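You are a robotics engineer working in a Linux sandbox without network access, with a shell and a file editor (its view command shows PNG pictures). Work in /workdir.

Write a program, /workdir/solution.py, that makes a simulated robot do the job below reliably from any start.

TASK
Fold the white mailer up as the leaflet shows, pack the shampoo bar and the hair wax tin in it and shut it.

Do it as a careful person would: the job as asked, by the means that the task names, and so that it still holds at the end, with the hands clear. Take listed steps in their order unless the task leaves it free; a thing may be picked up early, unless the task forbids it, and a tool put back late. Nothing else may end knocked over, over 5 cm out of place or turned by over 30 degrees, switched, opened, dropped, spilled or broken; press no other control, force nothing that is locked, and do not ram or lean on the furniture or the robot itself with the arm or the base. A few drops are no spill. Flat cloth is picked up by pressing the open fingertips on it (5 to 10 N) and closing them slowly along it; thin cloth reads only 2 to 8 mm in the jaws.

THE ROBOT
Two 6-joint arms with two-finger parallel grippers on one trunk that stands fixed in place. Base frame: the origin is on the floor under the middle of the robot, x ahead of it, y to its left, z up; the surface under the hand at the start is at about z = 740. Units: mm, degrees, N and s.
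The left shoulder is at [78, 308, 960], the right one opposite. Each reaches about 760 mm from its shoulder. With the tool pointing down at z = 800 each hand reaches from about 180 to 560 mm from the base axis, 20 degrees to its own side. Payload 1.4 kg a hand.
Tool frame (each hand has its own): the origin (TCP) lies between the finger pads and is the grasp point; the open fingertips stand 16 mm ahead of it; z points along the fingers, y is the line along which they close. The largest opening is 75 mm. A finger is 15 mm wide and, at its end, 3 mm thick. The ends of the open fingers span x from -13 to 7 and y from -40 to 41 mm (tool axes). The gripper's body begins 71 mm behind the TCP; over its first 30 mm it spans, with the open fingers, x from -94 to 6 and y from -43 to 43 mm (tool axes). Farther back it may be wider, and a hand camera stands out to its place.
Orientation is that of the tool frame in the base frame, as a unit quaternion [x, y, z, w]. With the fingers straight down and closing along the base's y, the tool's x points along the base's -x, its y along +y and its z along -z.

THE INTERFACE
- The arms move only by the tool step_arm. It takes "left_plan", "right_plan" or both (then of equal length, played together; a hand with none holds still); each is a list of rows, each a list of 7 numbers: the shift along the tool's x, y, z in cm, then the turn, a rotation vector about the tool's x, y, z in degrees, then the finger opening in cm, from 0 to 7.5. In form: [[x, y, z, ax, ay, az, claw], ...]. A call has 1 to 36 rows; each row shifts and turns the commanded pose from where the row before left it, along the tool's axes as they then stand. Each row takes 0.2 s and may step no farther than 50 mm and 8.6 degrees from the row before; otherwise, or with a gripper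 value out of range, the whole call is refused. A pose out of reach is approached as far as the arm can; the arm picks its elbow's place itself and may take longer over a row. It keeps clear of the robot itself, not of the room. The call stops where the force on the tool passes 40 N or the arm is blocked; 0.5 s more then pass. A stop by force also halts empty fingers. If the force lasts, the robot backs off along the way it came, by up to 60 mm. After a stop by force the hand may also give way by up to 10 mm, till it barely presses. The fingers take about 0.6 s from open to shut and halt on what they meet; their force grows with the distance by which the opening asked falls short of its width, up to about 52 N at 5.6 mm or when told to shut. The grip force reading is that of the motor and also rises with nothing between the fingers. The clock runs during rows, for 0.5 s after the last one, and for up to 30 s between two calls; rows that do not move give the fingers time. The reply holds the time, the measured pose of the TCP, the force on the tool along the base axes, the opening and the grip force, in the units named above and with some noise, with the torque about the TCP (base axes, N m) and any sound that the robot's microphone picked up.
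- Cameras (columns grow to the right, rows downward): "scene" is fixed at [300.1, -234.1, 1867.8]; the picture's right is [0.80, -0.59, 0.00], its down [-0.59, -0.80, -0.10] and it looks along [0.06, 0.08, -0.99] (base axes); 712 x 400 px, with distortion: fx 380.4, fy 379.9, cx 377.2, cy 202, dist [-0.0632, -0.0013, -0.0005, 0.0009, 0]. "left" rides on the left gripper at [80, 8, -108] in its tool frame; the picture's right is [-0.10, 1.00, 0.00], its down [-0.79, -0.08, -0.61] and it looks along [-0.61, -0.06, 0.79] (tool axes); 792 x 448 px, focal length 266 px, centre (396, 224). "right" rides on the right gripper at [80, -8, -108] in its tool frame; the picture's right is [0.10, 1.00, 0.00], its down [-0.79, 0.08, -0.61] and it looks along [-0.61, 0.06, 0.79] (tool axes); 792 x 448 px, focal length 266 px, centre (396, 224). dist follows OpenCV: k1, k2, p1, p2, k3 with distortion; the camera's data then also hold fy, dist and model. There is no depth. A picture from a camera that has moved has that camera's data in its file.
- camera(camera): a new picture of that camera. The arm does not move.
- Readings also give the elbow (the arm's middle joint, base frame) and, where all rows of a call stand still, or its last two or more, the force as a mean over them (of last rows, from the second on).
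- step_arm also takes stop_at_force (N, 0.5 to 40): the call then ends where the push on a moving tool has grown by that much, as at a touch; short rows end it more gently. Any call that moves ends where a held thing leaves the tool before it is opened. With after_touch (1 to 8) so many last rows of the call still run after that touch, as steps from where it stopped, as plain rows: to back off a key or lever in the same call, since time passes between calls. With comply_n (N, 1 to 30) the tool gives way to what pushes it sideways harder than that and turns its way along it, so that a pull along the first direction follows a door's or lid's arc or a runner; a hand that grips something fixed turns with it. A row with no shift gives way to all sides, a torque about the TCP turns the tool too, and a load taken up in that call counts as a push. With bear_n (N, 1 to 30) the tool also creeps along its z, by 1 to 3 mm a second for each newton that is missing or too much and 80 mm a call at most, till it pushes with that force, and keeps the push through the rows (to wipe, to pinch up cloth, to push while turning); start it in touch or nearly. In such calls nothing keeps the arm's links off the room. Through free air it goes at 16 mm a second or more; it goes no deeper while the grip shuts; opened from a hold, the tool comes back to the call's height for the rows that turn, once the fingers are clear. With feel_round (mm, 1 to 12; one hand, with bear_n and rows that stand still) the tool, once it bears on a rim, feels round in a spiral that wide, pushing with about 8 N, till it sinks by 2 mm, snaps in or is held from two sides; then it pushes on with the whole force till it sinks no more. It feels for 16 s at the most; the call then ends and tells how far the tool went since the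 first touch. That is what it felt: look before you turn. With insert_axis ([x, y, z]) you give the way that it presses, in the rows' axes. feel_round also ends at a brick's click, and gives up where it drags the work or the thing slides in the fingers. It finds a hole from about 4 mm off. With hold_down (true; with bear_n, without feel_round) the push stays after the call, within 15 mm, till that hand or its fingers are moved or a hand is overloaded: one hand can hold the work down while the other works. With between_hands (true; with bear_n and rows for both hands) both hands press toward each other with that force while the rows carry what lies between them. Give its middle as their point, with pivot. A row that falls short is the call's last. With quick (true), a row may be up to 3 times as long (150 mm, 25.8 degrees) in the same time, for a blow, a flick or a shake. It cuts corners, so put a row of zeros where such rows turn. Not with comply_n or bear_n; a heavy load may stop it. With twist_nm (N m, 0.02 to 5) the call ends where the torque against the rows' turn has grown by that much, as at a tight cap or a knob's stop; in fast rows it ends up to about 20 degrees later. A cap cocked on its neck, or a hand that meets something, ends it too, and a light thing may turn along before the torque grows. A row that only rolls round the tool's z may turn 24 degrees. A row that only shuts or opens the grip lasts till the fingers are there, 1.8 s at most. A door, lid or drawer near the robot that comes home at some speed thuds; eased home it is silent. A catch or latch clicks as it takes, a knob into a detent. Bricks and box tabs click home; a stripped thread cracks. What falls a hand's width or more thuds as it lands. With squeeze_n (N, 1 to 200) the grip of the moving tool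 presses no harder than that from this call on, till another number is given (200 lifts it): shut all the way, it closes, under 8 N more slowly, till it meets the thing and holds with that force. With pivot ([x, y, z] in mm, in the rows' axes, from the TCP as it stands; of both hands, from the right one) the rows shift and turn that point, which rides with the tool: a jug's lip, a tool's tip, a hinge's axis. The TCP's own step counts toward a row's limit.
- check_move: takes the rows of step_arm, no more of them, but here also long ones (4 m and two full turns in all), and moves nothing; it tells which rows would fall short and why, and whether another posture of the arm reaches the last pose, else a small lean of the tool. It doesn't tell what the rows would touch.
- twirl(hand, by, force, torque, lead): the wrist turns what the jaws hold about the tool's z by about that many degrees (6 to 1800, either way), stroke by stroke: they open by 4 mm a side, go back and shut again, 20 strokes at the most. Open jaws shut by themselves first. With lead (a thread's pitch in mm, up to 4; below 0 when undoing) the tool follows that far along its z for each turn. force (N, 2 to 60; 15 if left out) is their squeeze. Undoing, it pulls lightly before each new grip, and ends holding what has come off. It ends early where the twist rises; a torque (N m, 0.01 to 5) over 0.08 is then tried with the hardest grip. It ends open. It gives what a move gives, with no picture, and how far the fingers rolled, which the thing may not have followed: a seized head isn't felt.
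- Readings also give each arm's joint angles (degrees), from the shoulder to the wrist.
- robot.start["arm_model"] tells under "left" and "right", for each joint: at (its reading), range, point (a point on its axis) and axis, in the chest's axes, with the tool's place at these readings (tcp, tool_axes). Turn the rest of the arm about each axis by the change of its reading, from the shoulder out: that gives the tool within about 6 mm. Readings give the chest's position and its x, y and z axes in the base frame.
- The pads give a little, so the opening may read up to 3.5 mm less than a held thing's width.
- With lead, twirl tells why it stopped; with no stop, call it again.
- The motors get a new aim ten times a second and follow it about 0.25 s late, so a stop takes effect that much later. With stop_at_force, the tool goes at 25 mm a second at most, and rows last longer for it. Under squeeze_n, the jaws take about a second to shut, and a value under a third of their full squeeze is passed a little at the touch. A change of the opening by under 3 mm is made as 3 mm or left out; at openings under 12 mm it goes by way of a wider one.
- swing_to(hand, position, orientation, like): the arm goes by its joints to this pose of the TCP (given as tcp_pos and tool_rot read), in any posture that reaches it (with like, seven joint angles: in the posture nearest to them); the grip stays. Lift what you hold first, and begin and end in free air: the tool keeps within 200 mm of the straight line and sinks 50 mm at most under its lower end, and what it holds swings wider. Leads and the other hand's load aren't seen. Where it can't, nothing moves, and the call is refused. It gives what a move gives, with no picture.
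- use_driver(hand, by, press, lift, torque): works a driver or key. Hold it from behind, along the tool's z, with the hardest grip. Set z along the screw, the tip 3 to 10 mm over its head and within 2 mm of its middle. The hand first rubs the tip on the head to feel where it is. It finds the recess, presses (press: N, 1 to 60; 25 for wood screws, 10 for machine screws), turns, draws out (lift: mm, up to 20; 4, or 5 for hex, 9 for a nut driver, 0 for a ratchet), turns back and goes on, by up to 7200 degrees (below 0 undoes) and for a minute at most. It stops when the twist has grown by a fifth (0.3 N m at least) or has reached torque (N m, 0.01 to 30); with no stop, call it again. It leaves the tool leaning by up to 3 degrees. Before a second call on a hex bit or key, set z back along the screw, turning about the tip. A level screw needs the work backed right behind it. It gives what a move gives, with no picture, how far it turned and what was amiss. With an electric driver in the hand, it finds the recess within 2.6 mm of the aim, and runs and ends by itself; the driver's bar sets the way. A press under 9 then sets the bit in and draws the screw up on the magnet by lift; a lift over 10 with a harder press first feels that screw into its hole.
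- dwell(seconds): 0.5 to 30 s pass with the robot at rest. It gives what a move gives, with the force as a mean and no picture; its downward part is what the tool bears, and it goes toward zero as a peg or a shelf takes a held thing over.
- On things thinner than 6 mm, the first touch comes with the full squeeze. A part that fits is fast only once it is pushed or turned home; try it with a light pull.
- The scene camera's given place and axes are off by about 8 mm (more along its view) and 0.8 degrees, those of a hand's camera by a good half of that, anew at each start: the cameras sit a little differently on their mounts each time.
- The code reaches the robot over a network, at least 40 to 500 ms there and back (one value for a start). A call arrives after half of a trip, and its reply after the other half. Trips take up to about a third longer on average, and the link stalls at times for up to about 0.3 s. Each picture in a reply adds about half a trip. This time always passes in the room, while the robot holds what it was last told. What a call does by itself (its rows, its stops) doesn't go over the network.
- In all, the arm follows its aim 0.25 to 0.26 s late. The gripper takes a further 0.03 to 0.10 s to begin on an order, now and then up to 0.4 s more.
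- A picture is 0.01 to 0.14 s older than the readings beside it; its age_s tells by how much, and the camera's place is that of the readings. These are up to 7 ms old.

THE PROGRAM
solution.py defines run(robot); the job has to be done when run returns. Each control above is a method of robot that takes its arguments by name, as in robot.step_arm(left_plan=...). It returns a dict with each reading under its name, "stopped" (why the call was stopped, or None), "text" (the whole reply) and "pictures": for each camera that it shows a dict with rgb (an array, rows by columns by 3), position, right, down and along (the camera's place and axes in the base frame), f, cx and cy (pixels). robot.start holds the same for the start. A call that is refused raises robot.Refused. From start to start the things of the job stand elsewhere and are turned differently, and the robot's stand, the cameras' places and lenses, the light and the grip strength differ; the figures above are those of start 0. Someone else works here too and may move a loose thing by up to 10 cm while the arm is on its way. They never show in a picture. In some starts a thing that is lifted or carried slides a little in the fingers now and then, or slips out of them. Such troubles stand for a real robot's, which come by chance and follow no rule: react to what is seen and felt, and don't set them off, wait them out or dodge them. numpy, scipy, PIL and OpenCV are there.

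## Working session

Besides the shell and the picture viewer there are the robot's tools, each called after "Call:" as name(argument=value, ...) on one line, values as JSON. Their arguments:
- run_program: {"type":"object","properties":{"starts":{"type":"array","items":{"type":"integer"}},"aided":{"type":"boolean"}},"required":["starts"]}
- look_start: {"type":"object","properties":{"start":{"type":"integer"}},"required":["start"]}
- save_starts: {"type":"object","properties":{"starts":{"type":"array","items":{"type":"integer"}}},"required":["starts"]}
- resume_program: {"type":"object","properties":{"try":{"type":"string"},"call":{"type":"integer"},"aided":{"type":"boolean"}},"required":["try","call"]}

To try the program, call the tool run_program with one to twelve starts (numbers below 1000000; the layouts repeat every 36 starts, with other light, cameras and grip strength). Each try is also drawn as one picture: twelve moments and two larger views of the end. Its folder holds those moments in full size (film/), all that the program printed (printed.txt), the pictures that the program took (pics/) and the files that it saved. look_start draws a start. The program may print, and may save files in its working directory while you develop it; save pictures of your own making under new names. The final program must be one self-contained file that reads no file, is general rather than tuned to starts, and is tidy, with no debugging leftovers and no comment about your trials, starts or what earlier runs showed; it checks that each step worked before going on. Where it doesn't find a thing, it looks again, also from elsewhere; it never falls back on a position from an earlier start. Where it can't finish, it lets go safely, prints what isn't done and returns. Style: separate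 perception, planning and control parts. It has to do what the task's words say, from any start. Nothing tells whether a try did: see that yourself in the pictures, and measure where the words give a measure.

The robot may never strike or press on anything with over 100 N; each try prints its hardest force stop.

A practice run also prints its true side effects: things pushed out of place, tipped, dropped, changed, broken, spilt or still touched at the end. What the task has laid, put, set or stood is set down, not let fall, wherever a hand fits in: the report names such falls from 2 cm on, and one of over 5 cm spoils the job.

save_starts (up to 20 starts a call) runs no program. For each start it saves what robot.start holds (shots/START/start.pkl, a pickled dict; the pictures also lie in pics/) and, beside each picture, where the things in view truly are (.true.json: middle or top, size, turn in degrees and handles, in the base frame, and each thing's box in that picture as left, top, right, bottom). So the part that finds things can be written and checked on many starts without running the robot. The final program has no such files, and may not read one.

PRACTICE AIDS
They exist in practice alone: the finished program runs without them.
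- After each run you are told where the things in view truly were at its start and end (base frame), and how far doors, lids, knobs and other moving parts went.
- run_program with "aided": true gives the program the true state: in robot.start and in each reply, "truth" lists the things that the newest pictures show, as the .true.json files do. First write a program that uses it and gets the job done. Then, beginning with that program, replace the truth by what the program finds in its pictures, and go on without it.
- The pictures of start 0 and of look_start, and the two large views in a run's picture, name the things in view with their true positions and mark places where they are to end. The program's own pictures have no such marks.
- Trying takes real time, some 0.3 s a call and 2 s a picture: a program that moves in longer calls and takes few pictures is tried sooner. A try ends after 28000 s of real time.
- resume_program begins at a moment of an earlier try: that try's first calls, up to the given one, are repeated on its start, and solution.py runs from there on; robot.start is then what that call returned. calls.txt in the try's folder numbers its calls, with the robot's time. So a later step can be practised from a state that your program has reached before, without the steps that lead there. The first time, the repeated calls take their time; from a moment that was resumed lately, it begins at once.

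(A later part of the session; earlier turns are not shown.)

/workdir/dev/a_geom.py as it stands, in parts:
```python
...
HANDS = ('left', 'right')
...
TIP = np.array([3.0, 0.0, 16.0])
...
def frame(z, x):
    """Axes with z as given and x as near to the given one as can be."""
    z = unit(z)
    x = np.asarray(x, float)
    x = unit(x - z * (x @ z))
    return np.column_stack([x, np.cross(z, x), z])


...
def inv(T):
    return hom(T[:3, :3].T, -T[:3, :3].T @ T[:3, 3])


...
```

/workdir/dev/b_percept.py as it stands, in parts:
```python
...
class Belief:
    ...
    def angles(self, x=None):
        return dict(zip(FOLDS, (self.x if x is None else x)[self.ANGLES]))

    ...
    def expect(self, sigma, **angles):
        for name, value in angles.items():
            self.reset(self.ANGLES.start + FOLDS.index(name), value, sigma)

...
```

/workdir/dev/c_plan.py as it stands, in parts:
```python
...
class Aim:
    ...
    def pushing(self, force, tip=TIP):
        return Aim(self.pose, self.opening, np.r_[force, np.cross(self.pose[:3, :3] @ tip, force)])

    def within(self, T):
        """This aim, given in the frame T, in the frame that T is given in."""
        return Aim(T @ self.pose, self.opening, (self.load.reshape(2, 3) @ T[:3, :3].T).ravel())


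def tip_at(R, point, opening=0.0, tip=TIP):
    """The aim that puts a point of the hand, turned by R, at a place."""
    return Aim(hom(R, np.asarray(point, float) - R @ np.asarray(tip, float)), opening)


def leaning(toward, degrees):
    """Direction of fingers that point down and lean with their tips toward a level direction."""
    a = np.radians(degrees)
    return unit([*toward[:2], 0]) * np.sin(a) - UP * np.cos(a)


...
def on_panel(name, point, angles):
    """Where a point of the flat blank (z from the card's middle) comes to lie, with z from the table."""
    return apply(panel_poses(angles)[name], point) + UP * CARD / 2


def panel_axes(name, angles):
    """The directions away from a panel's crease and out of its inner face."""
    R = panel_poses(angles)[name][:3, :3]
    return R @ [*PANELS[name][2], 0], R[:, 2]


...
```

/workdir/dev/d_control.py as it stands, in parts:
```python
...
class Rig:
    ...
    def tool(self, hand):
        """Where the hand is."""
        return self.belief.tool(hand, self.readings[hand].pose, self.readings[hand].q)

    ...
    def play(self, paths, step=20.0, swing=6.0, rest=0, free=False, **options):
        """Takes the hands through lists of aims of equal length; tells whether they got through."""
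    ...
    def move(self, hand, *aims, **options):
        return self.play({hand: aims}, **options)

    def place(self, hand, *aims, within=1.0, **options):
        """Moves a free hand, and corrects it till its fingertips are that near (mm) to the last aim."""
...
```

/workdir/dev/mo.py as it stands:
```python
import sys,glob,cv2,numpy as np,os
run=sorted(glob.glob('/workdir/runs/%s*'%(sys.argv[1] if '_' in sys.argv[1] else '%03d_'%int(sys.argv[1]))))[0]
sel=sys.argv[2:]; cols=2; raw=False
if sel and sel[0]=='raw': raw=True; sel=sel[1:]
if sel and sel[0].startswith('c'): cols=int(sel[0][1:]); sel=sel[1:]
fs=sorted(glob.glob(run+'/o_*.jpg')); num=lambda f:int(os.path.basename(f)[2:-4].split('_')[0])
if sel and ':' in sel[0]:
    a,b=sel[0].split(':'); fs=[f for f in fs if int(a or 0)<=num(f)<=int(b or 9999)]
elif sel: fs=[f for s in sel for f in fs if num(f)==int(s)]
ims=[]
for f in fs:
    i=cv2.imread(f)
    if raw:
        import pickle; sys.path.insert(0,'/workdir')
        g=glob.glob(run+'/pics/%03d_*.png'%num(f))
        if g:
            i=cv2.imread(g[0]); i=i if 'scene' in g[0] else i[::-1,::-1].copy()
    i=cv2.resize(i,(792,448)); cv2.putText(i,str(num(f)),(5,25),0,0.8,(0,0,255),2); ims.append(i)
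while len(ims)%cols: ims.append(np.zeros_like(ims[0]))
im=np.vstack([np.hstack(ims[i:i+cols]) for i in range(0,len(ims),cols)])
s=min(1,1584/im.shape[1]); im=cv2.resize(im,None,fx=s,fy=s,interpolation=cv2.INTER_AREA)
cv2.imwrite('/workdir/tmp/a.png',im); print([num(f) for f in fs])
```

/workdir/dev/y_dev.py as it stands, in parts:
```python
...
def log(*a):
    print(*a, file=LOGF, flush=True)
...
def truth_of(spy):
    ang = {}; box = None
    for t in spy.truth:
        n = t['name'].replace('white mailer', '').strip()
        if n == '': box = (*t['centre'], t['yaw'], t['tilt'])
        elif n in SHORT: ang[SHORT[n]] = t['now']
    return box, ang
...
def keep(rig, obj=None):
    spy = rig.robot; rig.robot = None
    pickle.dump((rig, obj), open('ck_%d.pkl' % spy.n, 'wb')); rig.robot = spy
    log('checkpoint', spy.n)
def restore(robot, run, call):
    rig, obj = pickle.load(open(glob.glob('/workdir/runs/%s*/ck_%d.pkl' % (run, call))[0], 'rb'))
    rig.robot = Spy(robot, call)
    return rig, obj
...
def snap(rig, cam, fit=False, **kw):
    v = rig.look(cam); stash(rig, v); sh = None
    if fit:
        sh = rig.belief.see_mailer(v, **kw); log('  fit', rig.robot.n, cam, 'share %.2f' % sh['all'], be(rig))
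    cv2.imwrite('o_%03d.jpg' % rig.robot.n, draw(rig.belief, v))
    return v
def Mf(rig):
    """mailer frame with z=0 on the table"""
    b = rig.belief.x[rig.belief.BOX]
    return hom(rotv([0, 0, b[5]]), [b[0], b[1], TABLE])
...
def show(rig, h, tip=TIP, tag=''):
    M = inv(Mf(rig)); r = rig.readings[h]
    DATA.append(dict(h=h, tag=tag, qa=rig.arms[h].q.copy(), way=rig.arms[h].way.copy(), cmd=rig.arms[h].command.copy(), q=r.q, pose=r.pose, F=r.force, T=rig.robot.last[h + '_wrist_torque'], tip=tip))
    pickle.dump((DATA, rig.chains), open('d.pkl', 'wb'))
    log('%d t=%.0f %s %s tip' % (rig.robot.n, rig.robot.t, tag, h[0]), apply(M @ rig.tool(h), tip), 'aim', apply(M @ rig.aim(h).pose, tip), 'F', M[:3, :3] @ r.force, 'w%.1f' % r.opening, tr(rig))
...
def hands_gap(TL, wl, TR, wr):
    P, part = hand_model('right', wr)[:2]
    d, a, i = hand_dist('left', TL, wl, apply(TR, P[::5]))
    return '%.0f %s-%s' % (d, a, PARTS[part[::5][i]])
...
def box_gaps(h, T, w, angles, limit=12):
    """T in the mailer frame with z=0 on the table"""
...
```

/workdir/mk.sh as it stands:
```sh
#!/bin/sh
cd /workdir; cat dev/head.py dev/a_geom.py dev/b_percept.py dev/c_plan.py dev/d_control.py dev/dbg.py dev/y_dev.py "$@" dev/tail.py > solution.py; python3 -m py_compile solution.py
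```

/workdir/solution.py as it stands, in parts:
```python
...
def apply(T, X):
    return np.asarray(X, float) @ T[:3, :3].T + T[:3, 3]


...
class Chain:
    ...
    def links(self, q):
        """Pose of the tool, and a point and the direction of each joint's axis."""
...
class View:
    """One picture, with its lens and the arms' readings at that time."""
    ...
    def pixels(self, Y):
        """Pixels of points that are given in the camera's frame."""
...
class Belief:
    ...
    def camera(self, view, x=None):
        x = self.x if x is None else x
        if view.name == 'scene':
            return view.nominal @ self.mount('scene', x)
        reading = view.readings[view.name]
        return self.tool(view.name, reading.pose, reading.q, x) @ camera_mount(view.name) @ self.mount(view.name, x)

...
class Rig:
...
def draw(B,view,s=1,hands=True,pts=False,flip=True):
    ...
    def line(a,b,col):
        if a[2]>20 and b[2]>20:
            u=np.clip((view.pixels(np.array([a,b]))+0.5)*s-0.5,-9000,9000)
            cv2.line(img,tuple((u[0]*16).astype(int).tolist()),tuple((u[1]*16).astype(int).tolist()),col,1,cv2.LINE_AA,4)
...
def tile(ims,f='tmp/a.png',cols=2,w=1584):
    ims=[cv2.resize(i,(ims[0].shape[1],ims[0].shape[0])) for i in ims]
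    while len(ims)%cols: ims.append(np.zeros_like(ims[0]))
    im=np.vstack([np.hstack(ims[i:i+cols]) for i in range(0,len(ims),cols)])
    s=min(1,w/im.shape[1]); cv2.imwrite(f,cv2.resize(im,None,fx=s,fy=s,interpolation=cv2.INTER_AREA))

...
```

```bash
cd /workdir; cat $(ls -d runs/* | tail -1)/log.txt
```

```text
101 t=237 cyc l tip [-17.7 -33.3  46.8] aim [-18.  -33.9  46.3] F [ 1.5 -2.9  2.9] w0.0 T[343.0, -45.0, 741.0, -168.0, 0] front=113 back=3
  back T[343.0, -45.0, 741.0, -168.0, 0] front=65 back=3
103 t=243 cyc l tip [-17.4 -33.6  46.8] aim [-18.  -33.9  46.3] F [ 1.5 -3.8  2. ] w0.0 T[343.0, -45.0, 741.0, -168.0, 0] front=112 back=3
  back T[343.0, -45.0, 741.0, -168.0, 0] front=65 back=3
105 t=250 cyc l tip [-17.7 -33.5  46.7] aim [-18.  -33.9  46.3] F [ 3.9 -4.5  4.1] w0.0 T[343.0, -45.0, 741.0, -168.0, 0] front=113 back=3
  back T[343.0, -45.0, 741.0, -168.0, 0] front=65 back=3
107 t=257 hold30 l tip [-18.3 -32.5  47.2] aim [-18.  -33.9  46.3] F [-4.3 -0.8 -0.3] w0.0 T[343.0, -45.0, 741.0, -168.0, 0] front=114 back=3
   held T[343.0, -45.0, 741.0, -168.0, 0] front=114 back=3
  back T[343.0, -45.0, 741.0, -168.0, 0] front=66 back=3
110 t=294 hold90 l tip [-17.  -34.7  47.2] aim [-18.  -33.9  46.3] F [ 2.5 -4.   1.7] w0.0 T[342.0, -45.0, 741.0, -168.0, 0] front=111 back=3
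   held T[342.0, -45.0, 741.0, -168.0, 0] front=112 back=3
   held T[342.0, -45.0, 741.0, -168.0, 0] front=112 back=3
   held T[342.0, -45.0, 741.0, -168.0, 0] front=112 back=3
  back T[342.0, -45.0, 741.0, -168.0, 0] front=66 back=3
    T[342.0, -45.0, 741.0, -168.0, 0] front=66 back=3
    T[342.0, -45.0, 741.0, -168.0, 0] front=66 back=3
checkpoint 116
```

```bash
cd /workdir; cat >> dev/c_plan.py <<'EOF'


def hand_axes(toward, degrees, camera):
    """Tool axes for fingers that lean with their tips toward a level direction, the camera on the given side."""
    return frame(leaning(toward, degrees), camera)
EOF
cat >> dev/y_dev.py <<'EOF'
def gaps(rig, angles=None, tag='', limit=8):
    M = inv(Mf(rig)); A = dict(rig.belief.angles()); A.update(truth_of(rig.robot)[1]); A.update(angles or {})
    T = {h: M @ rig.tool(h) for h in HANDS}; w = {h: rig.readings[h].opening for h in HANDS}
    log('   gaps', tag, 'hands', hands_gap(T['left'], w['left'], T['right'], w['right']), *['%s[%s]' % (h[0], box_gaps(h, T[h], w[h], A, limit)) for h in HANDS])
def sync(rig, sigma=1.0):
    rig.belief.expect(sigma, **truth_of(rig.robot)[1])
EOF
cat > dev/e5.py <<'EOF'
def run(robot):
    rig, _ = restore(robot, '030', 120)
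    sync(rig); M = Mf(rig); cam = X; x0 = 18
    A = lambda R, p, f=(0, 0, 0): tip_at(R, p, 0).pushing(np.array(f, float)).within(M)
    RL, RR = hand_axes(Y, 48, cam), hand_axes(-Y, 48, cam)
    rig.move('left', A(RL, [-18, -100, 60]), A(RL, [0, -110, 100]))
    rig.move('right', A(hand_axes(-Y, 40, cam), [-18, 0, 4]), A(hand_axes(-Y, 40, cam), [-18, 30, 50]), step=8)
    rig.place('right', A(RR, [x0, 290, 60]), A(RR, [x0, 280, 8]))
    RH = hand_axes(Y, 14, cam)
    rig.place('left', A(RH, [x0, -20, 110]), A(RH, [x0, 12, 20]))
    rig.move('left', A(RH, [x0, 12, 3, ], [0, 0, -3]), A(RH, [x0, 12, 3], [0, 0, -20]), step=4); show(rig, 'left', TIP, 'hold')
    snap(rig, 'right', True); gaps(rig)
    M = Mf(rig)
    rig.move('right', A(RR, [x0, 275, 1.5]), A(RR, [x0, 259, 1.5]), step=4); show(rig, 'right', TIP, 'under')
    keep(rig)
    def B(th, f, r=204):
        R = hand_axes(-Y, 48 + 0 * th, cam)
        return A(R, on_panel('back', [x0, 51.5 + r, -4], {'back': th}), f * panel_axes('back', {'back': th})[1])
    th = 3
    for top in (20, 40, 60, 80, 95):
        rig.move('right', *[B(t, 1.5) for t in np.linspace(th, top, 6)[1:]], step=12); th = top
        show(rig, 'right', TIP, 'push %d' % th)
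    gaps(rig); snap(rig, 'scene')
    rig.move('right', *[B(t, 0) for t in np.linspace(95, 45, 10)[1:]], step=15); show(rig, 'right', TIP, 'back')
    keep(rig)
EOF
./mk.sh dev/e5.py
```

```text
(no output)
```

Call:
resume_program(try="030_start26", call=120, aided=true)

```text
start 26: the program ran to its end; ended at 355 s after 19 calls; force stops 0; side effects: order box is still touched; order box flap is still touched; picture: runs/032_start26/film.png
truly, at the start (base frame, mm): white mailer middle [343.0, -45.0, 741.0], turned -167.0 degrees; shampoo bar middle [443.0, 338.0, 750.0], turned 104.0 degrees; white mailer inside top [344.0, -49.0, 743.0], turned -167.0 degrees; hair wax tin middle [366.0, -389.0, 749.0], turned 51.0 degrees; white mailer front wall middle [325.0, 35.0, 741.0], turned to 0.0 degrees (shut 90.0, open 0.0); white mailer left front ear middle [425.0, 56.0, 741.0], turned to -0.0 degrees (shut 90.0, open 0.0); white mailer right front ear middle [225.0, 12.0, 741.0], turned to -0.0 degrees (shut 90.0, open 0.0); white mailer lid middle [378.0, -203.0, 741.0], turned to -0.0 degrees (shut 90.0, open 0.0); white mailer right lid wing middle [286.0, -224.0, 741.0], turned to 0.0 degrees (shut 90.0, open 0.0); white mailer tuck flap middle [395.0, -278.0, 741.0], turned to -0.0 degrees (shut 90.0, open 0.0); white mailer back wall middle [361.0, -125.0, 741.0], turned to -0.0 degrees (shut 90.0, open 0.0); white mailer right back ear middle [260.0, -146.0, 741.0], turned to 0.0 degrees (shut 90.0, open 0.0); white mailer left outer wall middle [454.0, -20.0, 741.0], turned to -0.0 degrees (shut 90.0, open 0.0); white mailer right outer wall middle [232.0, -69.0, 741.0], turned to -0.0 degrees (shut 90.0, open 0.0); white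 mailer left lid wing middle [470.0, -183.0, 741.0], turned to 0.0 degrees (shut 90.0, open 0.0); white mailer left wall top middle [487.0, -13.0, 741.0], turned to -0.0 degrees (shut 90.0, open 0.0)
truly, at the end (base frame, mm): white mailer middle [342.0, -45.0, 741.0], turned -168.0 degrees; shampoo bar middle [443.0, 338.0, 750.0], turned 104.0 degrees; hair wax tin middle [366.0, -389.0, 749.0], turned 51.0 degrees; white mailer tuck flap middle [382.0, -224.0, 875.0], turned to 1.9 degrees (shut 90.0, open 0.0); white mailer front wall middle [331.0, 8.0, 772.0], turned to 85.6 degrees (shut 90.0, open 0.0); white mailer back wall middle [358.0, -117.0, 763.0], turned to 43.7 degrees (shut 90.0, open 0.0); white mailer right outer wall middle [231.0, -69.0, 742.0], turned to 0.0 degrees (shut 90.0, open 0.0); white mailer right front ear middle [230.0, -11.0, 770.0], turned to -8.4 degrees (shut 90.0, open 0.0); white mailer lid middle [371.0, -172.0, 819.0], turned to 2.1 degrees (shut 90.0, open 0.0); white mailer right back ear middle [258.0, -138.0, 762.0], turned to 0.0 degrees (shut 90.0, open 0.0); white mailer left outer wall middle [454.0, -20.0, 742.0], turned to 0.0 degrees (shut 90.0, open 0.0); white mailer left front ear middle [430.0, 33.0, 770.0], turned to -8.4 degrees (shut 90.0, open 0.0); white mailer left back ear middle [458.0, -93.0, 762.0], turned to 0.1 degrees (shut 90.0, open 0.0); white mailer right wall top middle [198.0, -77.0, 742.0], turned to -0.0 degrees (shut 90.0, open 0.0); white mailer right lid wing middle [279.0, -192.0, 819.0], turned to 0.0 degrees (shut 90.0, open 0.0); white mailer left lid wing middle [463.0, -152.0, 819.0], turned to 0.0 degrees (shut 90.0, open 0.0)
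truly, parts that move: white mailer front wall turns from 90 (shut) to 0 (open) degrees: 0 at the start, 0 to 144 on the way, 85.6 at the end; white mailer left front ear turns from 90 (shut) to 0 (open) degrees: -0 at the start, -21 to -0 on the way, -8.4 at the end; white mailer right front ear turns from 90 (shut) to 0 (open) degrees: -0 at the start, -21 to -0 on the way, -8.4 at the end; white mailer lid turns from 90 (shut) to 0 (open) degrees: -0 at the start, -0.1 to 11.9 on the way, 2.1 at the end; white mailer right lid wing turns from 90 (shut) to 0 (open) degrees: 0 at the start, 0 to 0 on the way, 0 at the end; white mailer tuck flap turns from 90 (shut) to 0 (open) degrees: -0 at the start, -0 to 6.6 on the way, 1.9 at the end; white mailer back wall turns from 90 (shut) to 0 (open) degrees: -0 at the start, -0 to 79.6 on the way, 43.7 at the end; white mailer right back ear turns from 90 (shut) to 0 (open) degrees: 0 at the start, 0 to 0 on the way, 0 at the end
```

```bash
cd /workdir; cat $(ls -d runs/* | tail -1)/log.txt
```

```text
130 t=334 hold l tip [18.   4.6  1.2] aim [18. 12.  3.] F [ 0.4 -0.1 22.5] w0.0 T[342.0, -45.0, 741.0, -168.0, 0] front=86 back=3 frontearR=-8 frontearL=-8
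  fit 131 right share 0.80 B[342.3 -45.8 741.5 yaw -167.5 tilt 0.1] front=86 back=2 frontearR=-8 frontearL=-8
   gaps  hands 261 body-f0 l[floor:f0 -2 | front:body 5] r[]
132 t=337 under r tip [ 18.1 259.7   0.4] aim [ 18.  259.    1.5] F [-2.7  3.1 -0.9] w0.0 T[342.0, -45.0, 741.0, -168.0, 0] front=86 back=3 frontearR=-8 frontearL=-8
checkpoint 132
133 t=340 push 20 r tip [ 17.9 244.7  68.7] aim [ 18.  244.6  67.5] F [ 4.1 -2.6  0.9] w0.0 T[342.0, -45.0, 741.0, -168.0, 0] tuck=2 front=86 back=16 frontearR=-8 lid=7 frontearL=-8
134 t=343 push 40 r tip [ 17.3 207.9 130.4] aim [ 18.  210.3 129.6] F [-2.1  2.2 -1.6] w0.0 T[342.0, -45.0, 741.0, -168.0, 0] tuck=4 front=86 back=31 frontearR=-8 lid=12 frontearL=-8
135 t=346 push 60 r tip [ 16.8 156.  177.4] aim [ 18.  157.  176.2] F [-6.2  6.  -0.9] w0.0 T[342.0, -45.0, 741.0, -168.0, 0] tuck=4 front=86 back=51 frontearR=-8 lid=12 frontearL=-8
136 t=348 push 80 r tip [ 16.2  90.2 203.2] aim [ 18.   90.9 201.7] F [-5.2  3.   0.9] w0.0 T[342.0, -45.0, 741.0, -168.0, 0] tuck=4 front=86 back=70 frontearR=-8 lid=12 frontearL=-8
137 t=350 push 95 r tip [ 14.5  55.  203. ] aim [ 18.   37.7 205.1] F [ 2.8 10.3  1.8] w0.0 T[342.0, -45.0, 741.0, -168.0, 0] tuck=6 back=80 front=86 lid=11 frontearR=-8 frontearL=-8
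   gaps  hands 72 wrist-f0 l[floor:f0 -2 | front:body 4 | frontearL:body 8] r[tuck:f0 -2]
139 t=355 back r tip [ 17.7 199.  143.5] aim [ 18.  198.6 142.9] F [ 3.8 -3.1 -0.1] w0.0 T[342.0, -45.0, 741.0, -168.0, 0] tuck=2 front=86 back=44 frontearR=-8 lid=2 frontearL=-8
checkpoint 139
```

```bash
cd /workdir; python3 dev/mo.py 32; ls runs/032*/film; grep -A12 "^137 " runs/032*/texts.txt | head -30
```

```text
[131, 138]
00_228s.png
01_241s.png
02_241s.png
03_254s.png
04_268s.png
05_310s.png
06_310s.png
07_328s.png
08_346s.png
09_351s.png
10_351s.png
11_355s.png
137 step_arm {'right_plan': 5} 
 t: 350.1
left_tcp_pos: [329.5, -42.0, 757.3]
left_tool_rot: [-0.084, 0.99, -0.11, -0.013]
left_force: [-6.5, 6.5, 22.9]
left_wrist_torque: [0.08, 0.08, -0.01]
left_gripper_width: 0.0
left_grasp_force: 41.7
left_joint angles: [43.5, 48.0, 0.0, 91.0, 32.4, 80.5, 53.9]
left_elbow: [216.8, 150.9, 1136.0]
right_tcp_pos: [341.2, -107.3, 955.0]
right_tool_rot: [-0.122, 0.915, 0.385, 0.009]
right_force: [-0.5, -10.7, 1.8]
```

View /workdir/runs/032_start26/film.png

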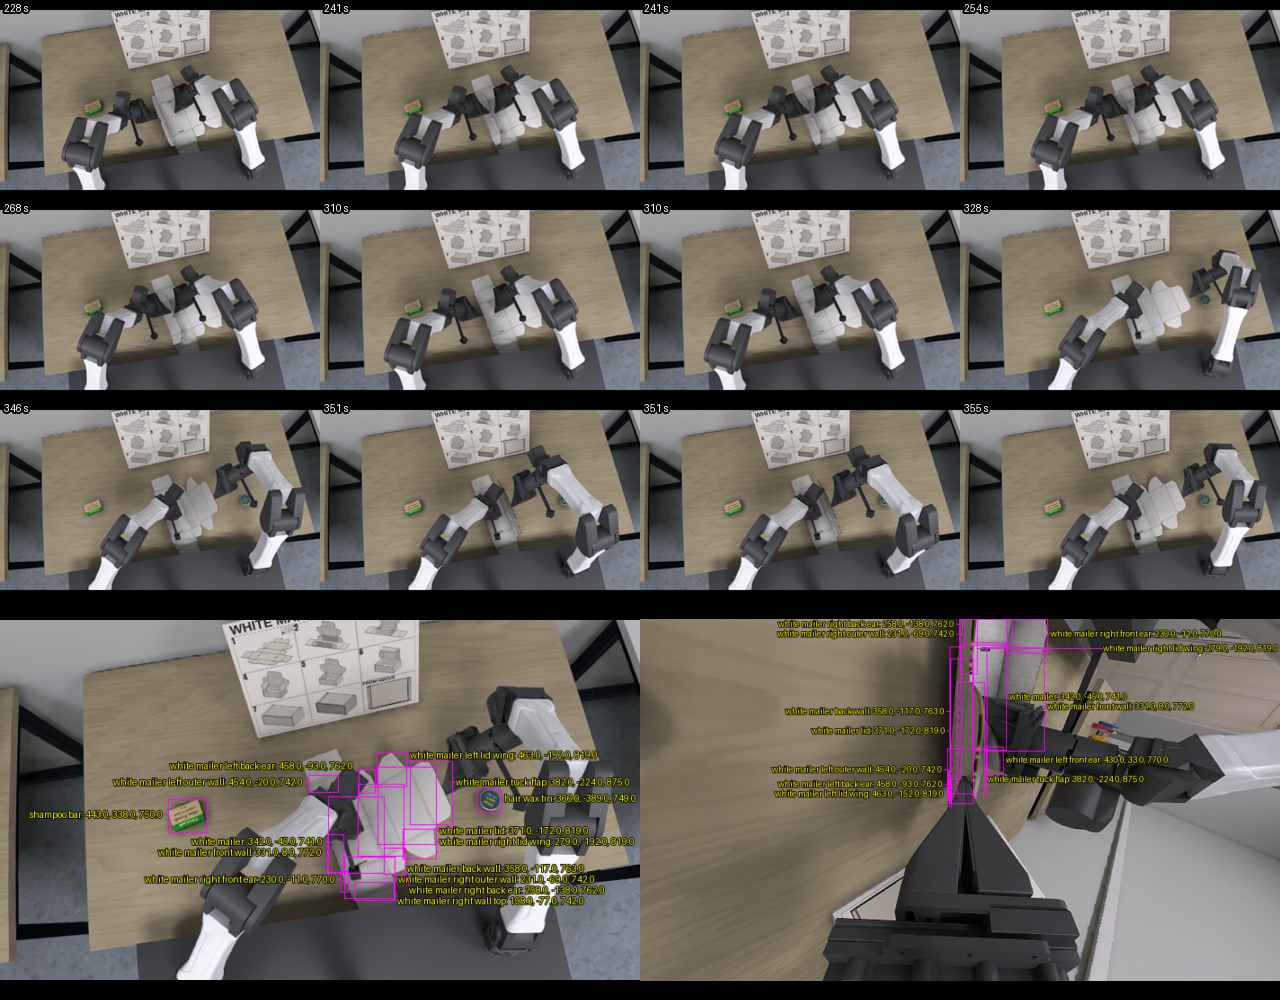

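```bash
cd /workdir; cat > tmp/wr.py <<'EOF'
import sys,pickle,glob; sys.path.insert(0,'/workdir')
from solution import *
def load(run,n):
    d,B,t=pickle.load(open(glob.glob('/workdir/runs/%s*/v_%03d.pkl'%(run,n))[0],'rb'))
    v=View.__new__(View); v.__dict__.update(d); v.rgb=v.rgb.astype('float32'); v.blue=np.ascontiguousarray(v.rgb[...,2]); return v,B,t
if __name__=='__main__' or True:
  ims=[]
  for run,n in [('032',131),('030',97),('030',98),('032',138)]:
    v,B,t=load(run,n); s=2
    img=draw(B,v,s,flip=False); Tc=inv(B.camera(v))
    for h,r in v.readings.items():
        if h==v.name: continue
        T,P,A=B.chains[h].links(r.q); D=B.tool(h,r.pose,r.q)@inv(T)
        for i in range(2,6):
            p=apply(Tc@D,[P[i]-50*A[i],P[i],P[i]+50*A[i]]); 
            if (p[:,2]<20).any(): continue
            u=(v.pixels(p)*s).astype(int); cv2.line(img,tuple(u[0].tolist()),tuple(u[2].tolist()),(0,255,0),1); cv2.circle(img,tuple(u[1].tolist()),3,(0,255,0),-1); cv2.putText(img,str(i+1),tuple(u[2].tolist()),0,0.7,(0,255,0),2)
        if n==131: print(h,apply(inv(T),P),A@T[:3,:3],np.degrees(r.q))
    ims.append(cv2.convertScaleAbs(img,alpha=1.3))
  tile(ims)
EOF
python3 tmp/wr.py
```

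```text
left [[ 216.2  341.2 -228.9]
 [ 205.9  316.8 -266. ]
 [  95.4  125.3 -410.3]
 [ -34.6   -6.9 -239.3]
 [ -67.2  -32.  -166.3]
 [ -44.    -0.  -131. ]] [[-0.   0.2  1. ]
 [-0.8  0.6 -0.2]
 [-0.8  0.6 -0.2]
 [-0.8  0.6 -0.2]
 [-0.6 -0.8  0. ]
 [-0.   0.  -1. ]] [43.6 48.1 90.7 32.9 80.9 54. ]
```

View /workdir/tmp/a.png

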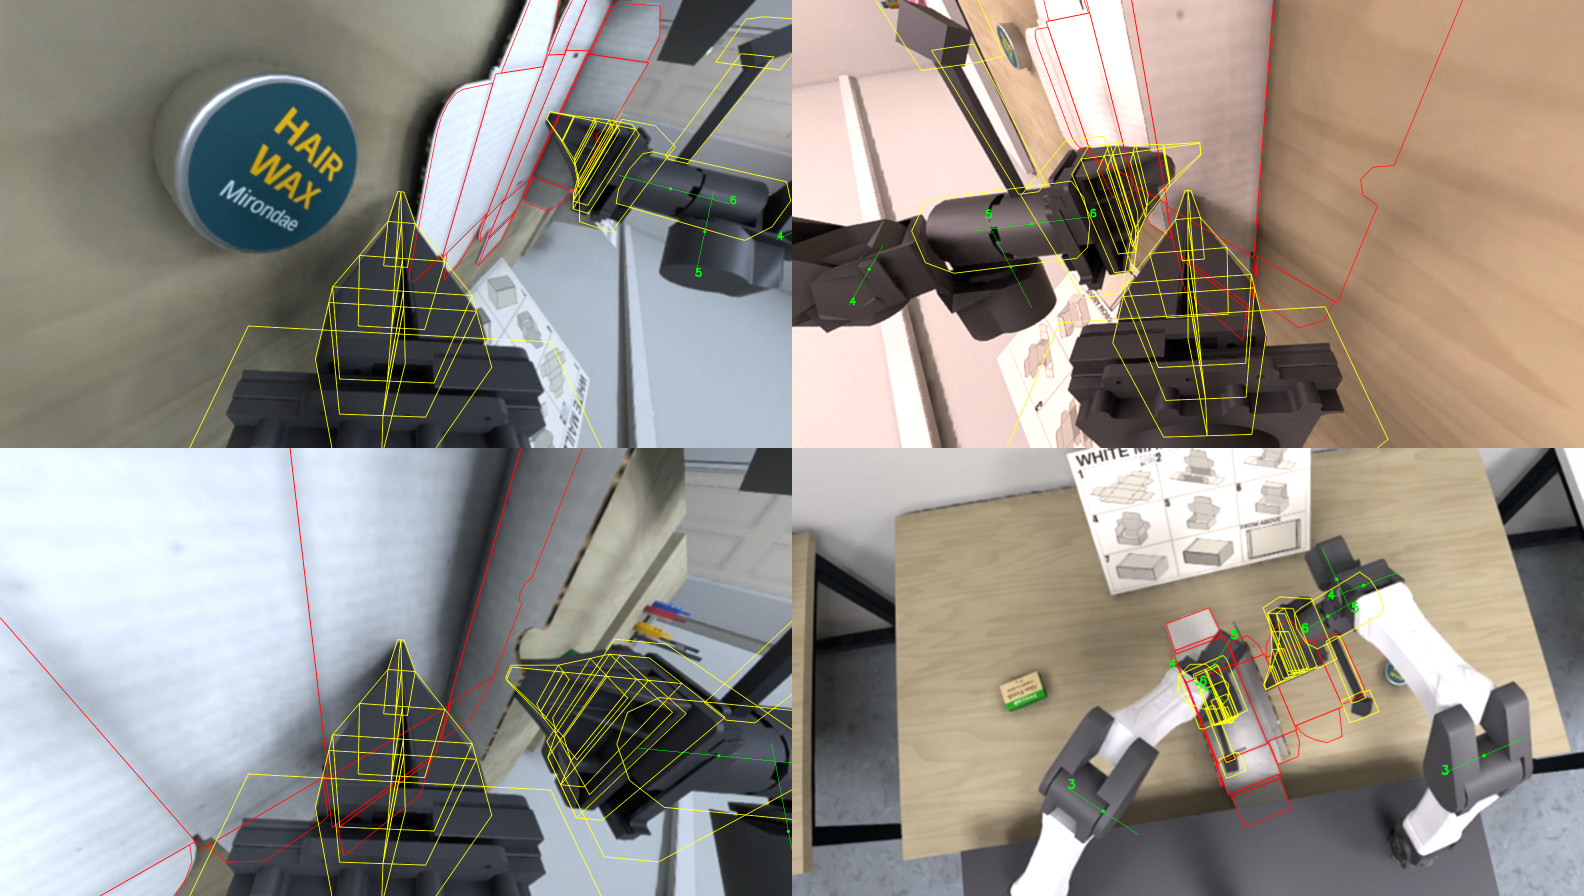

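```bash
cd /workdir; cat > dev/e5.py <<'EOF'
def run(robot):
    rig, _ = restore(robot, '032', 139)
    sync(rig); M = Mf(rig); cam = X; x0 = 0
    A = lambda R, p, f=(0, 0, 0): tip_at(R, p, 0).pushing(np.array(f, float)).within(M)
    RL, RR = hand_axes(Y, 60, cam), hand_axes(-Y, 68, cam)
    RH = hand_axes(Y, 14, cam)
    rig.move('left', A(RH, [18, 12, 3]), A(RH, [18, -5, 90]), A(hand_axes(Y, 40, cam), [0, -90, 90]), step=10)
    rig.place('left', A(RL, [x0, -85, 25]), A(RL, [x0, -60, 18])); show(rig, 'left', TIP, 'stop')
    rig.place('right', A(hand_axes(-Y, 48, cam), [18, 240, 125]), A(RR, [x0, 235, 90]), A(RR, [x0, 150, 45]), A(RR, [x0, 98, 32]), step=10); show(rig, 'right', TIP, 'in'); gaps(rig)
    keep(rig)
    def B(th, f, r=48):
        R = hand_axes(-Y, np.interp(th, [50, 100], [68, 50]), cam)
        out, n = panel_axes('back', {'back': th})
        F = f * (n - out * np.interp(th, [90, 130], [0.7, 0.3]))
        return A(R, on_panel('back', [x0, 51.5 + r, -3], {'back': th}), F), A(RL, [x0, -55, 18], [0, -F[1], 0])
    th = 42; f0 = 0
    for top, f in ((60, 1), (80, 3), (100, 4), (120, 3.5), (135, 3.5), (145, 5)):
        P = [B(t, g) for t, g in zip(np.linspace(th, top, 6)[1:], np.linspace(f0, f, 6)[1:])]
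        rig.play({'right': [p[0] for p in P], 'left': [p[1] for p in P]}, step=6); th = top; f0 = f
        show(rig, 'right', TIP, 'push %d' % th); show(rig, 'left', TIP, '')
    gaps(rig); snap(rig, 'right')
    P = [B(t, g) for t, g in zip(np.linspace(145, 65, 12)[1:], np.interp(np.linspace(145, 65, 12)[1:], [90, 145], [0, 5]))]
    rig.play({'right': [p[0] for p in P], 'left': [p[1] for p in P]}, step=6); show(rig, 'right', TIP, 'back')
    keep(rig)
EOF
./mk.sh dev/e5.py
```

```text
(no output)
```

Call:
resume_program(try="032_start26", call=139, aided=true)

```text
start 26: the program ran to its end; ended at 391 s after 11 calls; force stops 0; side effects: order box front is still touched; order box back is still touched; picture: runs/033_start26/film.png
truly, at the start (base frame, mm): white mailer middle [343.0, -45.0, 741.0], turned -167.0 degrees; shampoo bar middle [443.0, 338.0, 750.0], turned 104.0 degrees; white mailer inside top [344.0, -49.0, 743.0], turned -167.0 degrees; hair wax tin middle [366.0, -389.0, 749.0], turned 51.0 degrees; white mailer front wall middle [325.0, 35.0, 741.0], turned to 0.0 degrees (shut 90.0, open 0.0); white mailer left front ear middle [425.0, 56.0, 741.0], turned to -0.0 degrees (shut 90.0, open 0.0); white mailer right front ear middle [225.0, 12.0, 741.0], turned to -0.0 degrees (shut 90.0, open 0.0); white mailer lid middle [378.0, -203.0, 741.0], turned to -0.0 degrees (shut 90.0, open 0.0); white mailer right lid wing middle [286.0, -224.0, 741.0], turned to 0.0 degrees (shut 90.0, open 0.0); white mailer tuck flap middle [395.0, -278.0, 741.0], turned to -0.0 degrees (shut 90.0, open 0.0); white mailer back wall middle [361.0, -125.0, 741.0], turned to -0.0 degrees (shut 90.0, open 0.0); white mailer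 right back ear middle [260.0, -146.0, 741.0], turned to 0.0 degrees (shut 90.0, open 0.0); white mailer left outer wall middle [454.0, -20.0, 741.0], turned to -0.0 degrees (shut 90.0, open 0.0); white mailer right outer wall middle [232.0, -69.0, 741.0], turned to -0.0 degrees (shut 90.0, open 0.0); white mailer left lid wing middle [470.0, -183.0, 741.0], turned to 0.0 degrees (shut 90.0, open 0.0); white mailer left wall top middle [487.0, -13.0, 741.0], turned to -0.0 degrees (shut 90.0, open 0.0)
truly, at the end (base frame, mm): white mailer middle [350.0, -48.0, 761.0], turned -169.0 degrees; shampoo bar middle [443.0, 338.0, 750.0], turned 104.0 degrees; white mailer inside top [350.0, -51.0, 764.0], turned -169.0 degrees; hair wax tin middle [366.0, -389.0, 749.0], turned 51.0 degrees; white mailer front wall middle [339.0, 12.0, 769.0], turned to 85.0 degrees (shut 90.0, open 0.0); white mailer back wall middle [362.0, -111.0, 807.0], turned to 37.6 degrees (shut 90.0, open 0.0); white mailer lid middle [370.0, -151.0, 876.0], turned to 0.1 degrees (shut 90.0, open 0.0); white mailer right back ear middle [261.0, -129.0, 806.0], turned to 0.0 degrees (shut 90.0, open 0.0); white mailer right front ear middle [238.0, -4.0, 768.0], turned to -8.4 degrees (shut 90.0, open 0.0); white mailer left front ear middle [439.0, 33.0, 766.0], turned to -8.4 degrees (shut 90.0, open 0.0); white mailer right lid wing middle [277.0, -168.0, 876.0], turned to 0.0 degrees (shut 90.0, open 0.0); white mailer left back ear middle [462.0, -91.0, 804.0], turned to 0.1 degrees (shut 90.0, open 0.0); white mailer left lid wing middle [462.0, -134.0, 875.0], turned to 0.0 degrees (shut 90.0, open 0.0); white mailer right outer wall middle [238.0, -69.0, 761.0], turned to -1.5 degrees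 (shut 90.0, open 0.0); white mailer left outer wall middle [462.0, -27.0, 761.0], turned to 0.5 degrees (shut 90.0, open 0.0); white mailer tuck flap middle [379.0, -199.0, 932.0], turned to -27.9 degrees (shut 90.0, open 0.0)
truly, parts that move: white mailer front wall turns from 90 (shut) to 0 (open) degrees: 0 at the start, 0 to 103.4 on the way, 85 at the end; white mailer left front ear turns from 90 (shut) to 0 (open) degrees: -0 at the start, -8.4 to -0 on the way, -8.4 at the end; white mailer right front ear turns from 90 (shut) to 0 (open) degrees: -0 at the start, -8.4 to -0 on the way, -8.4 at the end; white mailer lid turns from 90 (shut) to 0 (open) degrees: -0 at the start, -0.1 to 11.9 on the way, 0.1 at the end; white mailer right lid wing turns from 90 (shut) to 0 (open) degrees: 0 at the start, 0 to 0 on the way, 0 at the end; white mailer tuck flap turns from 90 (shut) to 0 (open) degrees: -0 at the start, -28.7 to 6.6 on the way, -27.9 at the end; white mailer back wall turns from 90 (shut) to 0 (open) degrees: -0 at the start, -0 to 79.6 on the way, 37.6 at the end; white mailer right back ear turns from 90 (shut) to 0 (open) degrees: 0 at the start, 0 to 0 on the way, 0 at the end
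```

```bash
cd /workdir; cat $(ls -d runs/* | tail -1)/log.txt | sed 's/frontear/fe/g; s/backear/be/g'
```

```text
141 t=365 stop l tip [ -0.5 -60.   17.4] aim [  0. -60.  18.] F [ 1.3 -1.7  1.7] w0.0 T[343.0, -44.0, 742.0, -168.0, 0] front=86 tuck=2 feL=-8 feR=-8 lid=2 back=44
  !! margin right -27 joint 4 aim 1
  !! STOP 142 None ['right hand out of reach, approached as far as the arm can: row 10 (row 10: joint 4 at its end (1 is at the shoulder); short by 9.0 mm and 4.0 degrees)']
142 t=368 in r tip [ -4.9 240.1  84.7] aim [ -4.9 240.1  84.7] F [ 3.3 -4.  -0.1] w0.0 T[342.0, -44.0, 741.0, -168.0, 0] front=86 tuck=1 feL=-8 feR=-8 lid=1 back=37
   gaps  hands 307 f0-f0 l[front:f0 5 | table:body 19] r[]
checkpoint 142
143 t=375 push 60 r tip [10.5 70.2 60.7] aim [-0.  78.1 41.6] F [-3.5  2.8 -1.6] w0.0 T[344.0, -45.0, 754.0, -170.0, 14] front=94 back=46 feR=-8 feL=-8 tuck=-29
143 t=375  l tip [  2.1 -54.   17.9] aim [  0. -55.  18.] F [-0.3 -2.5  1.4] w0.0 T[344.0, -45.0, 754.0, -170.0, 14] front=94 back=46 feR=-8 feL=-8 tuck=-29
144 t=377 push 80 r tip [12.2 52.  66.1] aim [-0.  62.8 48.2] F [-1.7  2.6 -3.4] w0.0 T[346.0, -48.0, 768.0, -170.0, 30] front=95 back=43 feR=-8 feL=-8 tuck=-29
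144 t=377  l tip [  0.3 -50.8  18.1] aim [  0. -55.  18.] F [ 1.3 -1.8 -0.5] w0.0 T[346.0, -48.0, 768.0, -170.0, 30] front=95 back=43 feR=-8 feL=-8 tuck=-29
145 t=379 push 100 r tip [12.2 40.6 61.1] aim [-0.  46.1 49.3] F [-3.5  2.8 -2. ] w0.0 T[345.0, -45.0, 773.0, -170.0, 36] front=99 back=41 feR=-8 feL=-8 outerR=-1 topR=-3
145 t=379  l tip [  0.4 -51.1  17.7] aim [  0. -55.  18.] F [ 0.1 -2.  -0.9] w0.0 T[345.0, -45.0, 773.0, -170.0, 36] front=99 back=41 feR=-8 feL=-8 outerR=-1 topR=-3
146 t=381 push 120 r tip [13.1 29.8 53.9] aim [-0.  30.1 44.6] F [1.5 3.4 0.8] w0.0 T[344.0, -40.0, 773.0, -169.0, 36] front=102 back=39 feR=-8 feL=-8 outerR=-2 topR=-3
146 t=381  l tip [  1.8 -53.5  15.8] aim [  0. -55.  18.] F [ 0.6 -2.8  1.5] w0.0 T[344.0, -40.0, 773.0, -169.0, 36] front=102 back=39 feR=-8 feL=-8 outerR=-2 topR=-3
147 t=383 push 135 r tip [12.9 22.  46.4] aim [-0.  19.7 37.6] F [-0.6  3.6  1.8] w0.0 T[344.0, -38.0, 773.0, -168.0, 36] front=103 back=38 feR=-8 feL=-8 outerR=-2 outerL=1 topR=-3
147 t=383  l tip [  2.2 -54.1  14.2] aim [  0. -55.  18.] F [-0.8 -1.8  0. ] w0.0 T[344.0, -38.0, 773.0, -168.0, 36] front=103 back=38 feR=-8 feL=-8 outerR=-2 outerL=1 topR=-3
148 t=384 push 145 r tip [15.2 15.  35.8] aim [-0.  13.9 31.5] F [3.4 0.8 2.5] w0.0 T[343.0, -38.0, 773.0, -168.0, 36] front=100 back=39 feR=-8 feL=-8 outerR=-2 outerL=1 topR=-3
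148 t=384  l tip [  2.2 -55.1  13. ] aim [  0. -55.  18.] F [-0.9  0.8 -4.5] w0.0 T[343.0, -38.0, 773.0, -168.0, 36] front=100 back=39 feR=-8 feL=-8 outerR=-2 outerL=1 topR=-3
   gaps  hands 73 f0-f0 l[front:f0 4 | table:body 15] r[lid:body 5 | wingL:body 4]
150 t=391 back r tip [ 9.3 67.7 60.7] aim [-0.  74.5 43.7] F [ 1.1 -1.3 -1.8] w0.0 T[350.0, -48.0, 761.0, -169.0, 21] front=85 back=38 feR=-8 feL=-8 outerR=-2 tuck=-28 topR=-1
checkpoint 150
```

```bash
cd /workdir; ls runs/027*/ | head -30; for r in 027 026; do f=$(ls runs/$r*/solution.py runs/$r*/*.py 2>/dev/null | head -1); echo $f; [ -n "$f" ] && sed -n '/^def run(robot)/,/^import sys as/p' $f; done; cat runs/027*/log.txt | cut -c1-170
```

```text
calls.txt
ck_50.pkl
d.pkl
film
film.png
log.txt
o_029.jpg
o_045.jpg
o_046.jpg
o_050.jpg
pics
printed.txt
solution.py
texts.txt
v_029.pkl
v_045.pkl
v_046.pkl
v_050.pkl
runs/027_start26/solution.py
def run(robot):
    rig, _ = restore(robot, '022', 24)
    M = Mf(rig); cam = M[:3, :3].T @ [-1, 0, 0]
    H = lambda y, z, f=0, a=0.7: tip_at(pad_frame(Y * np.cos(a) - UP * np.sin(a), -UP, cam), [-18, y, z], 0).pushing(np.array([0, 0, -f])).within(M)
    rig.place('right', H(63, 60), H(63, 20)); snap(rig, 'right', True)
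    rig.move('right', H(63, 6), H(63, 3), H(63, 3, 20), step=4); show(rig, 'right', TIP, 'hold')
    h = 'left'; lead, push, w = 6, 4.5, 70
    a = np.radians(lead)
    R = pad_frame(Y * np.cos(a) + UP * np.sin(a), -UP, cam); tp = (3, -w / 2 * np.sign(R[1, 1]), 16)
    A = lambda p, f=(0, 0, 0), R=R: tip_at(R, p, w, tp).pushing(np.array(f, float), tp).within(M)
    rig.place(h, A([-18, -122, 30]), A([-18, -119, 10]))
    rig.belief.loosen_box(1, 1); v = rig.look(h); rig.belief.see_mailer(v); M = Mf(rig)
    rig.move(h, A([-18, -118, 1]), A([-18, -118, 0], (0, 0, -3)), A([-18, -112, 0], (0, 2, -3)), A([-18, -112, 0], (0, push, -2)), step=3); show(rig, h, tp, 'push')
    for th in np.arange(4, 37, 4):
        ang = {'back': th, 'front': min(th, 20) * 0.4}; P = panel_poses(ang); T = hom(t=UP * 1.5) @ inv(P['back']) @ P['front']
        p = apply(T, [-18, -112, -1.5]); out = unit(p - [-18, 51.5, 0]); n = np.cross(out, X)
        aim = A(p, -out * push + n * min(th, 20) * 0.12, turn(X, -th * 0.4) @ R)
        rig.move(h, aim, step=4); show(rig, h, tp, 'lift %.1f' % th)
        log('     gap', hands_gap(aim.pose, w, rig.tool('right'), 0))
    snap(rig, h); snap(rig, 'scene')
    Rl = turn(X, -th * 0.4) @ R
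    rig.move(h, A(p, R=Rl), A(p + out * 10, R=Rl), A(p + [0, -40, 0]), step=6); show(rig, h, tp, 'off')
    rig.robot.dwell(seconds=3); log(tr(rig))
    rig.robot.dwell(seconds=10); log(tr(rig))
    snap(rig, h)
    keep(rig)
    if truth_of(rig.robot)[1]['back'] < 3: return
    R = pad_frame(Y + UP, -UP, cam)
    rig.place(h, tip_at(R, [-18, -150, 50]).within(M), tip_at(R, [-18, -135, 4]).within(M))
    rig.move(h, tip_at(R, [-18, -106, 3]).within(M), step=5); show(rig, h, TIP, 'under')
    rig.move('right', H(63, 3), H(63, 30), H(30, 35), H(0, 35), step=8); show(rig, 'right', TIP, 'over')
    rig.move('right', H(-5, 3, 3), H(-5, 3, 20), step=4); show(rig, 'right', TIP, 'hold')
    keep(rig)
    rig.belief.expect(3, **truth_of(rig.robot)[1]); rig.belief.loosen_box(4, 2); snap(rig, h, True); snap(rig, 'right', True); M = Mf(rig)
    B = lambda th, r=52, gap=0: tip_at(R, on_panel('front', [-18, -51.5 - r, -3 - gap], {'front': th}), 0).within(M)
    lo = 5
    for top in (30, 50, 70, 90, 110, 125, 140):
        rig.move(h, *[B(t) for t in np.arange(lo, top + 1, 5)], step=6); show(rig, h, TIP, 'push %d' % top)
        if top == 125: snap(rig, h); snap(rig, 'right')
        lo = max(5, top - 45)
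        rig.move(h, *[B(t) for t in np.arange(top, lo - 1, -5)], step=6); show(rig, h, TIP, 'back')
        rig.robot.dwell(seconds=8); log('   ', tr(rig))
        if top == 110: keep(rig)
    rig.robot.dwell(seconds=30); log('   ', tr(rig))
    keep(rig)
import sys as _s, types as _t
runs/026_start26/solution.py
def run(robot):
    rig, _ = restore(robot, '022', 24)
    M = Mf(rig); cam = M[:3, :3].T @ [-1, 0, 0]
    H = lambda y, z, f=0, a=0.7: tip_at(pad_frame(Y * np.cos(a) - UP * np.sin(a), -UP, cam), [22, y, z], 0).pushing(np.array([0, 0, -f])).within(M)
    rig.place('right', H(63, 60), H(63, 20)); snap(rig, 'right', True)
    rig.move('right', H(63, 6), H(63, 3), H(63, 3, 20), step=4); show(rig, 'right', TIP, 'hold')
    h = 'left'; lead, push, w = 6, 4.5, 70
    a = np.radians(lead)
    R = pad_frame(Y * np.cos(a) + UP * np.sin(a), leaning(-cam, 30), cam); tp = (7, -w / 2 * np.sign(R[1, 1]), 16)
    A = lambda p, f=(0, 0, 0), R=R: tip_at(R, p, w, tp).pushing(np.array(f, float), tp).within(M)
    rig.place(h, A([22, -122, 30]), A([22, -119, 10]))
    rig.belief.loosen_box(1, 1); v = rig.look(h); rig.belief.see_mailer(v); M = Mf(rig)
    rig.move(h, A([22, -118, 1]), A([22, -118, 0], (0, 0, -3)), A([22, -112, 0], (0, 2, -3)), A([22, -112, 0], (0, push, -2)), step=3); show(rig, h, tp, 'push')
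    for th in np.arange(4, 33, 4):
        ang = {'back': th, 'front': min(th, 20) * 0.4}; P = panel_poses(ang); T = hom(t=UP * 1.5) @ inv(P['back']) @ P['front']
        p = apply(T, [22, -112, -1.5]); out = unit(p - [22, 51.5, 0]); n = np.cross(out, X)
        aim = A(p, -out * push + n * min(th, 20) * 0.12, T[:3, :3] @ R)
        rig.move(h, aim, step=4); show(rig, h, tp, 'lift %.1f' % th)
        log('     gap', hands_gap(aim.pose, w, rig.tool('right'), 0))
    snap(rig, h); snap(rig, 'scene')
    Rl = T[:3, :3] @ R
    rig.move(h, A(p, R=Rl), A(p + out * 10, R=Rl), A(p + [0, -40, 0]), step=6); show(rig, h, tp, 'off')
    rig.robot.dwell(seconds=3); log(tr(rig))
    rig.robot.dwell(seconds=10); log(tr(rig))
    snap(rig, h)
    keep(rig)

    R = pad_frame(Y + UP, leaning(-cam, 10), cam)
    rig.place(h, tip_at(R, [22, -150, 50]).within(M), tip_at(R, [22, -135, 4]).within(M))
    rig.move(h, tip_at(R, [22, -106, 3]).within(M), step=5); show(rig, h, TIP, 'under')
    rig.move('right', H(63, 3), H(63, 30), H(30, 35), H(0, 35), step=8); show(rig, 'right', TIP, 'over')
    rig.move('right', H(-5, 3, 3), H(-5, 3, 20), step=4); show(rig, 'right', TIP, 'hold')
    keep(rig)
    rig.belief.expect(3, **truth_of(rig.robot)[1]); rig.belief.loosen_box(4, 2); snap(rig, h, True); snap(rig, 'right', True); M = Mf(rig)
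    B = lambda th, r=52, gap=0: tip_at(R, on_panel('front', [22, -51.5 - r, -3 - gap], {'front': th}), 0).within(M)
    lo = 5
    for top in (30, 50, 70, 90, 110, 125, 140):
        rig.move(h, *[B(t) for t in np.arange(lo, top + 1, 5)], step=6); show(rig, h, TIP, 'push %d' % top)
        if top == 125: snap(rig, h); snap(rig, 'right')
        lo = max(5, top - 45)
        rig.move(h, *[B(t) for t in np.arange(top, lo - 1, -5)], step=6); show(rig, h, TIP, 'back')
        rig.robot.dwell(seconds=8); log('   ', tr(rig))
        if top == 110: keep(rig)
    rig.robot.dwell(seconds=30); log('   ', tr(rig))
    keep(rig)
import sys as _s, types as _t
  fit 29 right share 0.96 B[342.9 -44.7 741.5 yaw -167.3 tilt 0.0] 
30 t=47 hold r tip [-15.7  65.3  -1.9] aim [-17.8  63.1   3. ] F [ 1.6 -0.2 18.9] w0.0 T[343.0, -45.0, 742.0, -167.0, 0] 
35 t=57 push l tip [ -18.  -110.2    0.8] aim [ -18. -112.    0.] F [-4.2 -0.6  1.9] w69.5 T[343.0, -45.0, 742.0, -168.0, 0] 
36 t=58 lift 4.0 l tip [ -18.3 -109.8   13.7] aim [ -18.  -111.6   13.1] F [ 0.7 -5.  -1.4] w69.2 T[343.0, -45.0, 745.0, -168.0, 4] back=4 front=1 outerL=1 outerR=1
     gap 103 f3-body
37 t=60 lift 8.0 l tip [ -18.4 -108.5   25.5] aim [ -18.  -110.1   26.1] F [ 0.8 -4.7 -2.7] w69.2 T[343.0, -45.0, 748.0, -168.0, 8] back=8 front=3 outerL=1 outerR=1
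     gap 100 f3-body
38 t=61 lift 12.0 l tip [ -18.3 -105.8   40.1] aim [ -18.  -107.6   39. ] F [ 3.2 -7.2 -0.3] w69.5 T[343.0, -46.0, 752.0, -167.0, 12] back=12 front=5 outerL=2 outerR=2
     gap 97 f3-body
39 t=63 lift 16.0 l tip [ -18.2 -102.3   51.3] aim [ -18.  -104.    51.6] F [ 1.7 -6.9 -0.9] w69.5 T[343.0, -47.0, 755.0, -167.0, 16] back=16 front=6 outerL=2 outerR=2
     gap 95 f3-body
40 t=64 lift 20.0 l tip [-18.5 -97.6  63.9] aim [-18.  -99.4  63.8] F [  5.2 -11.3   0.8] w69.5 T[344.0, -48.0, 759.0, -167.0, 20] back=20 front=6 outerL=3 outerR=3
     gap 93 f3-body
41 t=66 lift 24.0 l tip [-21.1 -76.1  74.1] aim [-18.  -94.7  74.2] F [ 2.6 -4.6 -0.6] w69.2 T[343.0, -45.0, 743.0, -168.0, 2] back=2
     gap 90 f2-body
42 t=67 lift 28.0 l tip [-22.7 -56.1  83.6] aim [-18.  -89.3  84.2] F [ 6.7 -9.5 -1.1] w69.2 T[343.0, -45.0, 743.0, -168.0, 2] back=2
     gap 88 f2-body
43 t=68 lift 32.0 l tip [-22.4 -51.5  91.6] aim [-18.  -83.2  93.8] F [ 2.5 -4.  -0.6] w69.2 T[343.0, -45.0, 743.0, -168.0, 2] back=2
     gap 85 f1-body
44 t=70 lift 36.0 l tip [-20.7 -45.5  98.1] aim [-18.  -76.4 103. ] F [ 5.2 -7.4 -1.8] w69.2 T[343.0, -45.0, 743.0, -168.0, 2] back=2
     gap 82 f1-body
47 t=74 off l tip [ -18.2 -115.9  102.9] aim [ -18.  -116.4  103. ] F [-3.1  5.4  0.8] w69.2 T[343.0, -45.0, 743.0, -168.0, 2] back=2
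T[343.0, -45.0, 743.0, -168.0, 2] back=2
T[343.0, -45.0, 743.0, -168.0, 2] back=2
checkpoint 50
```

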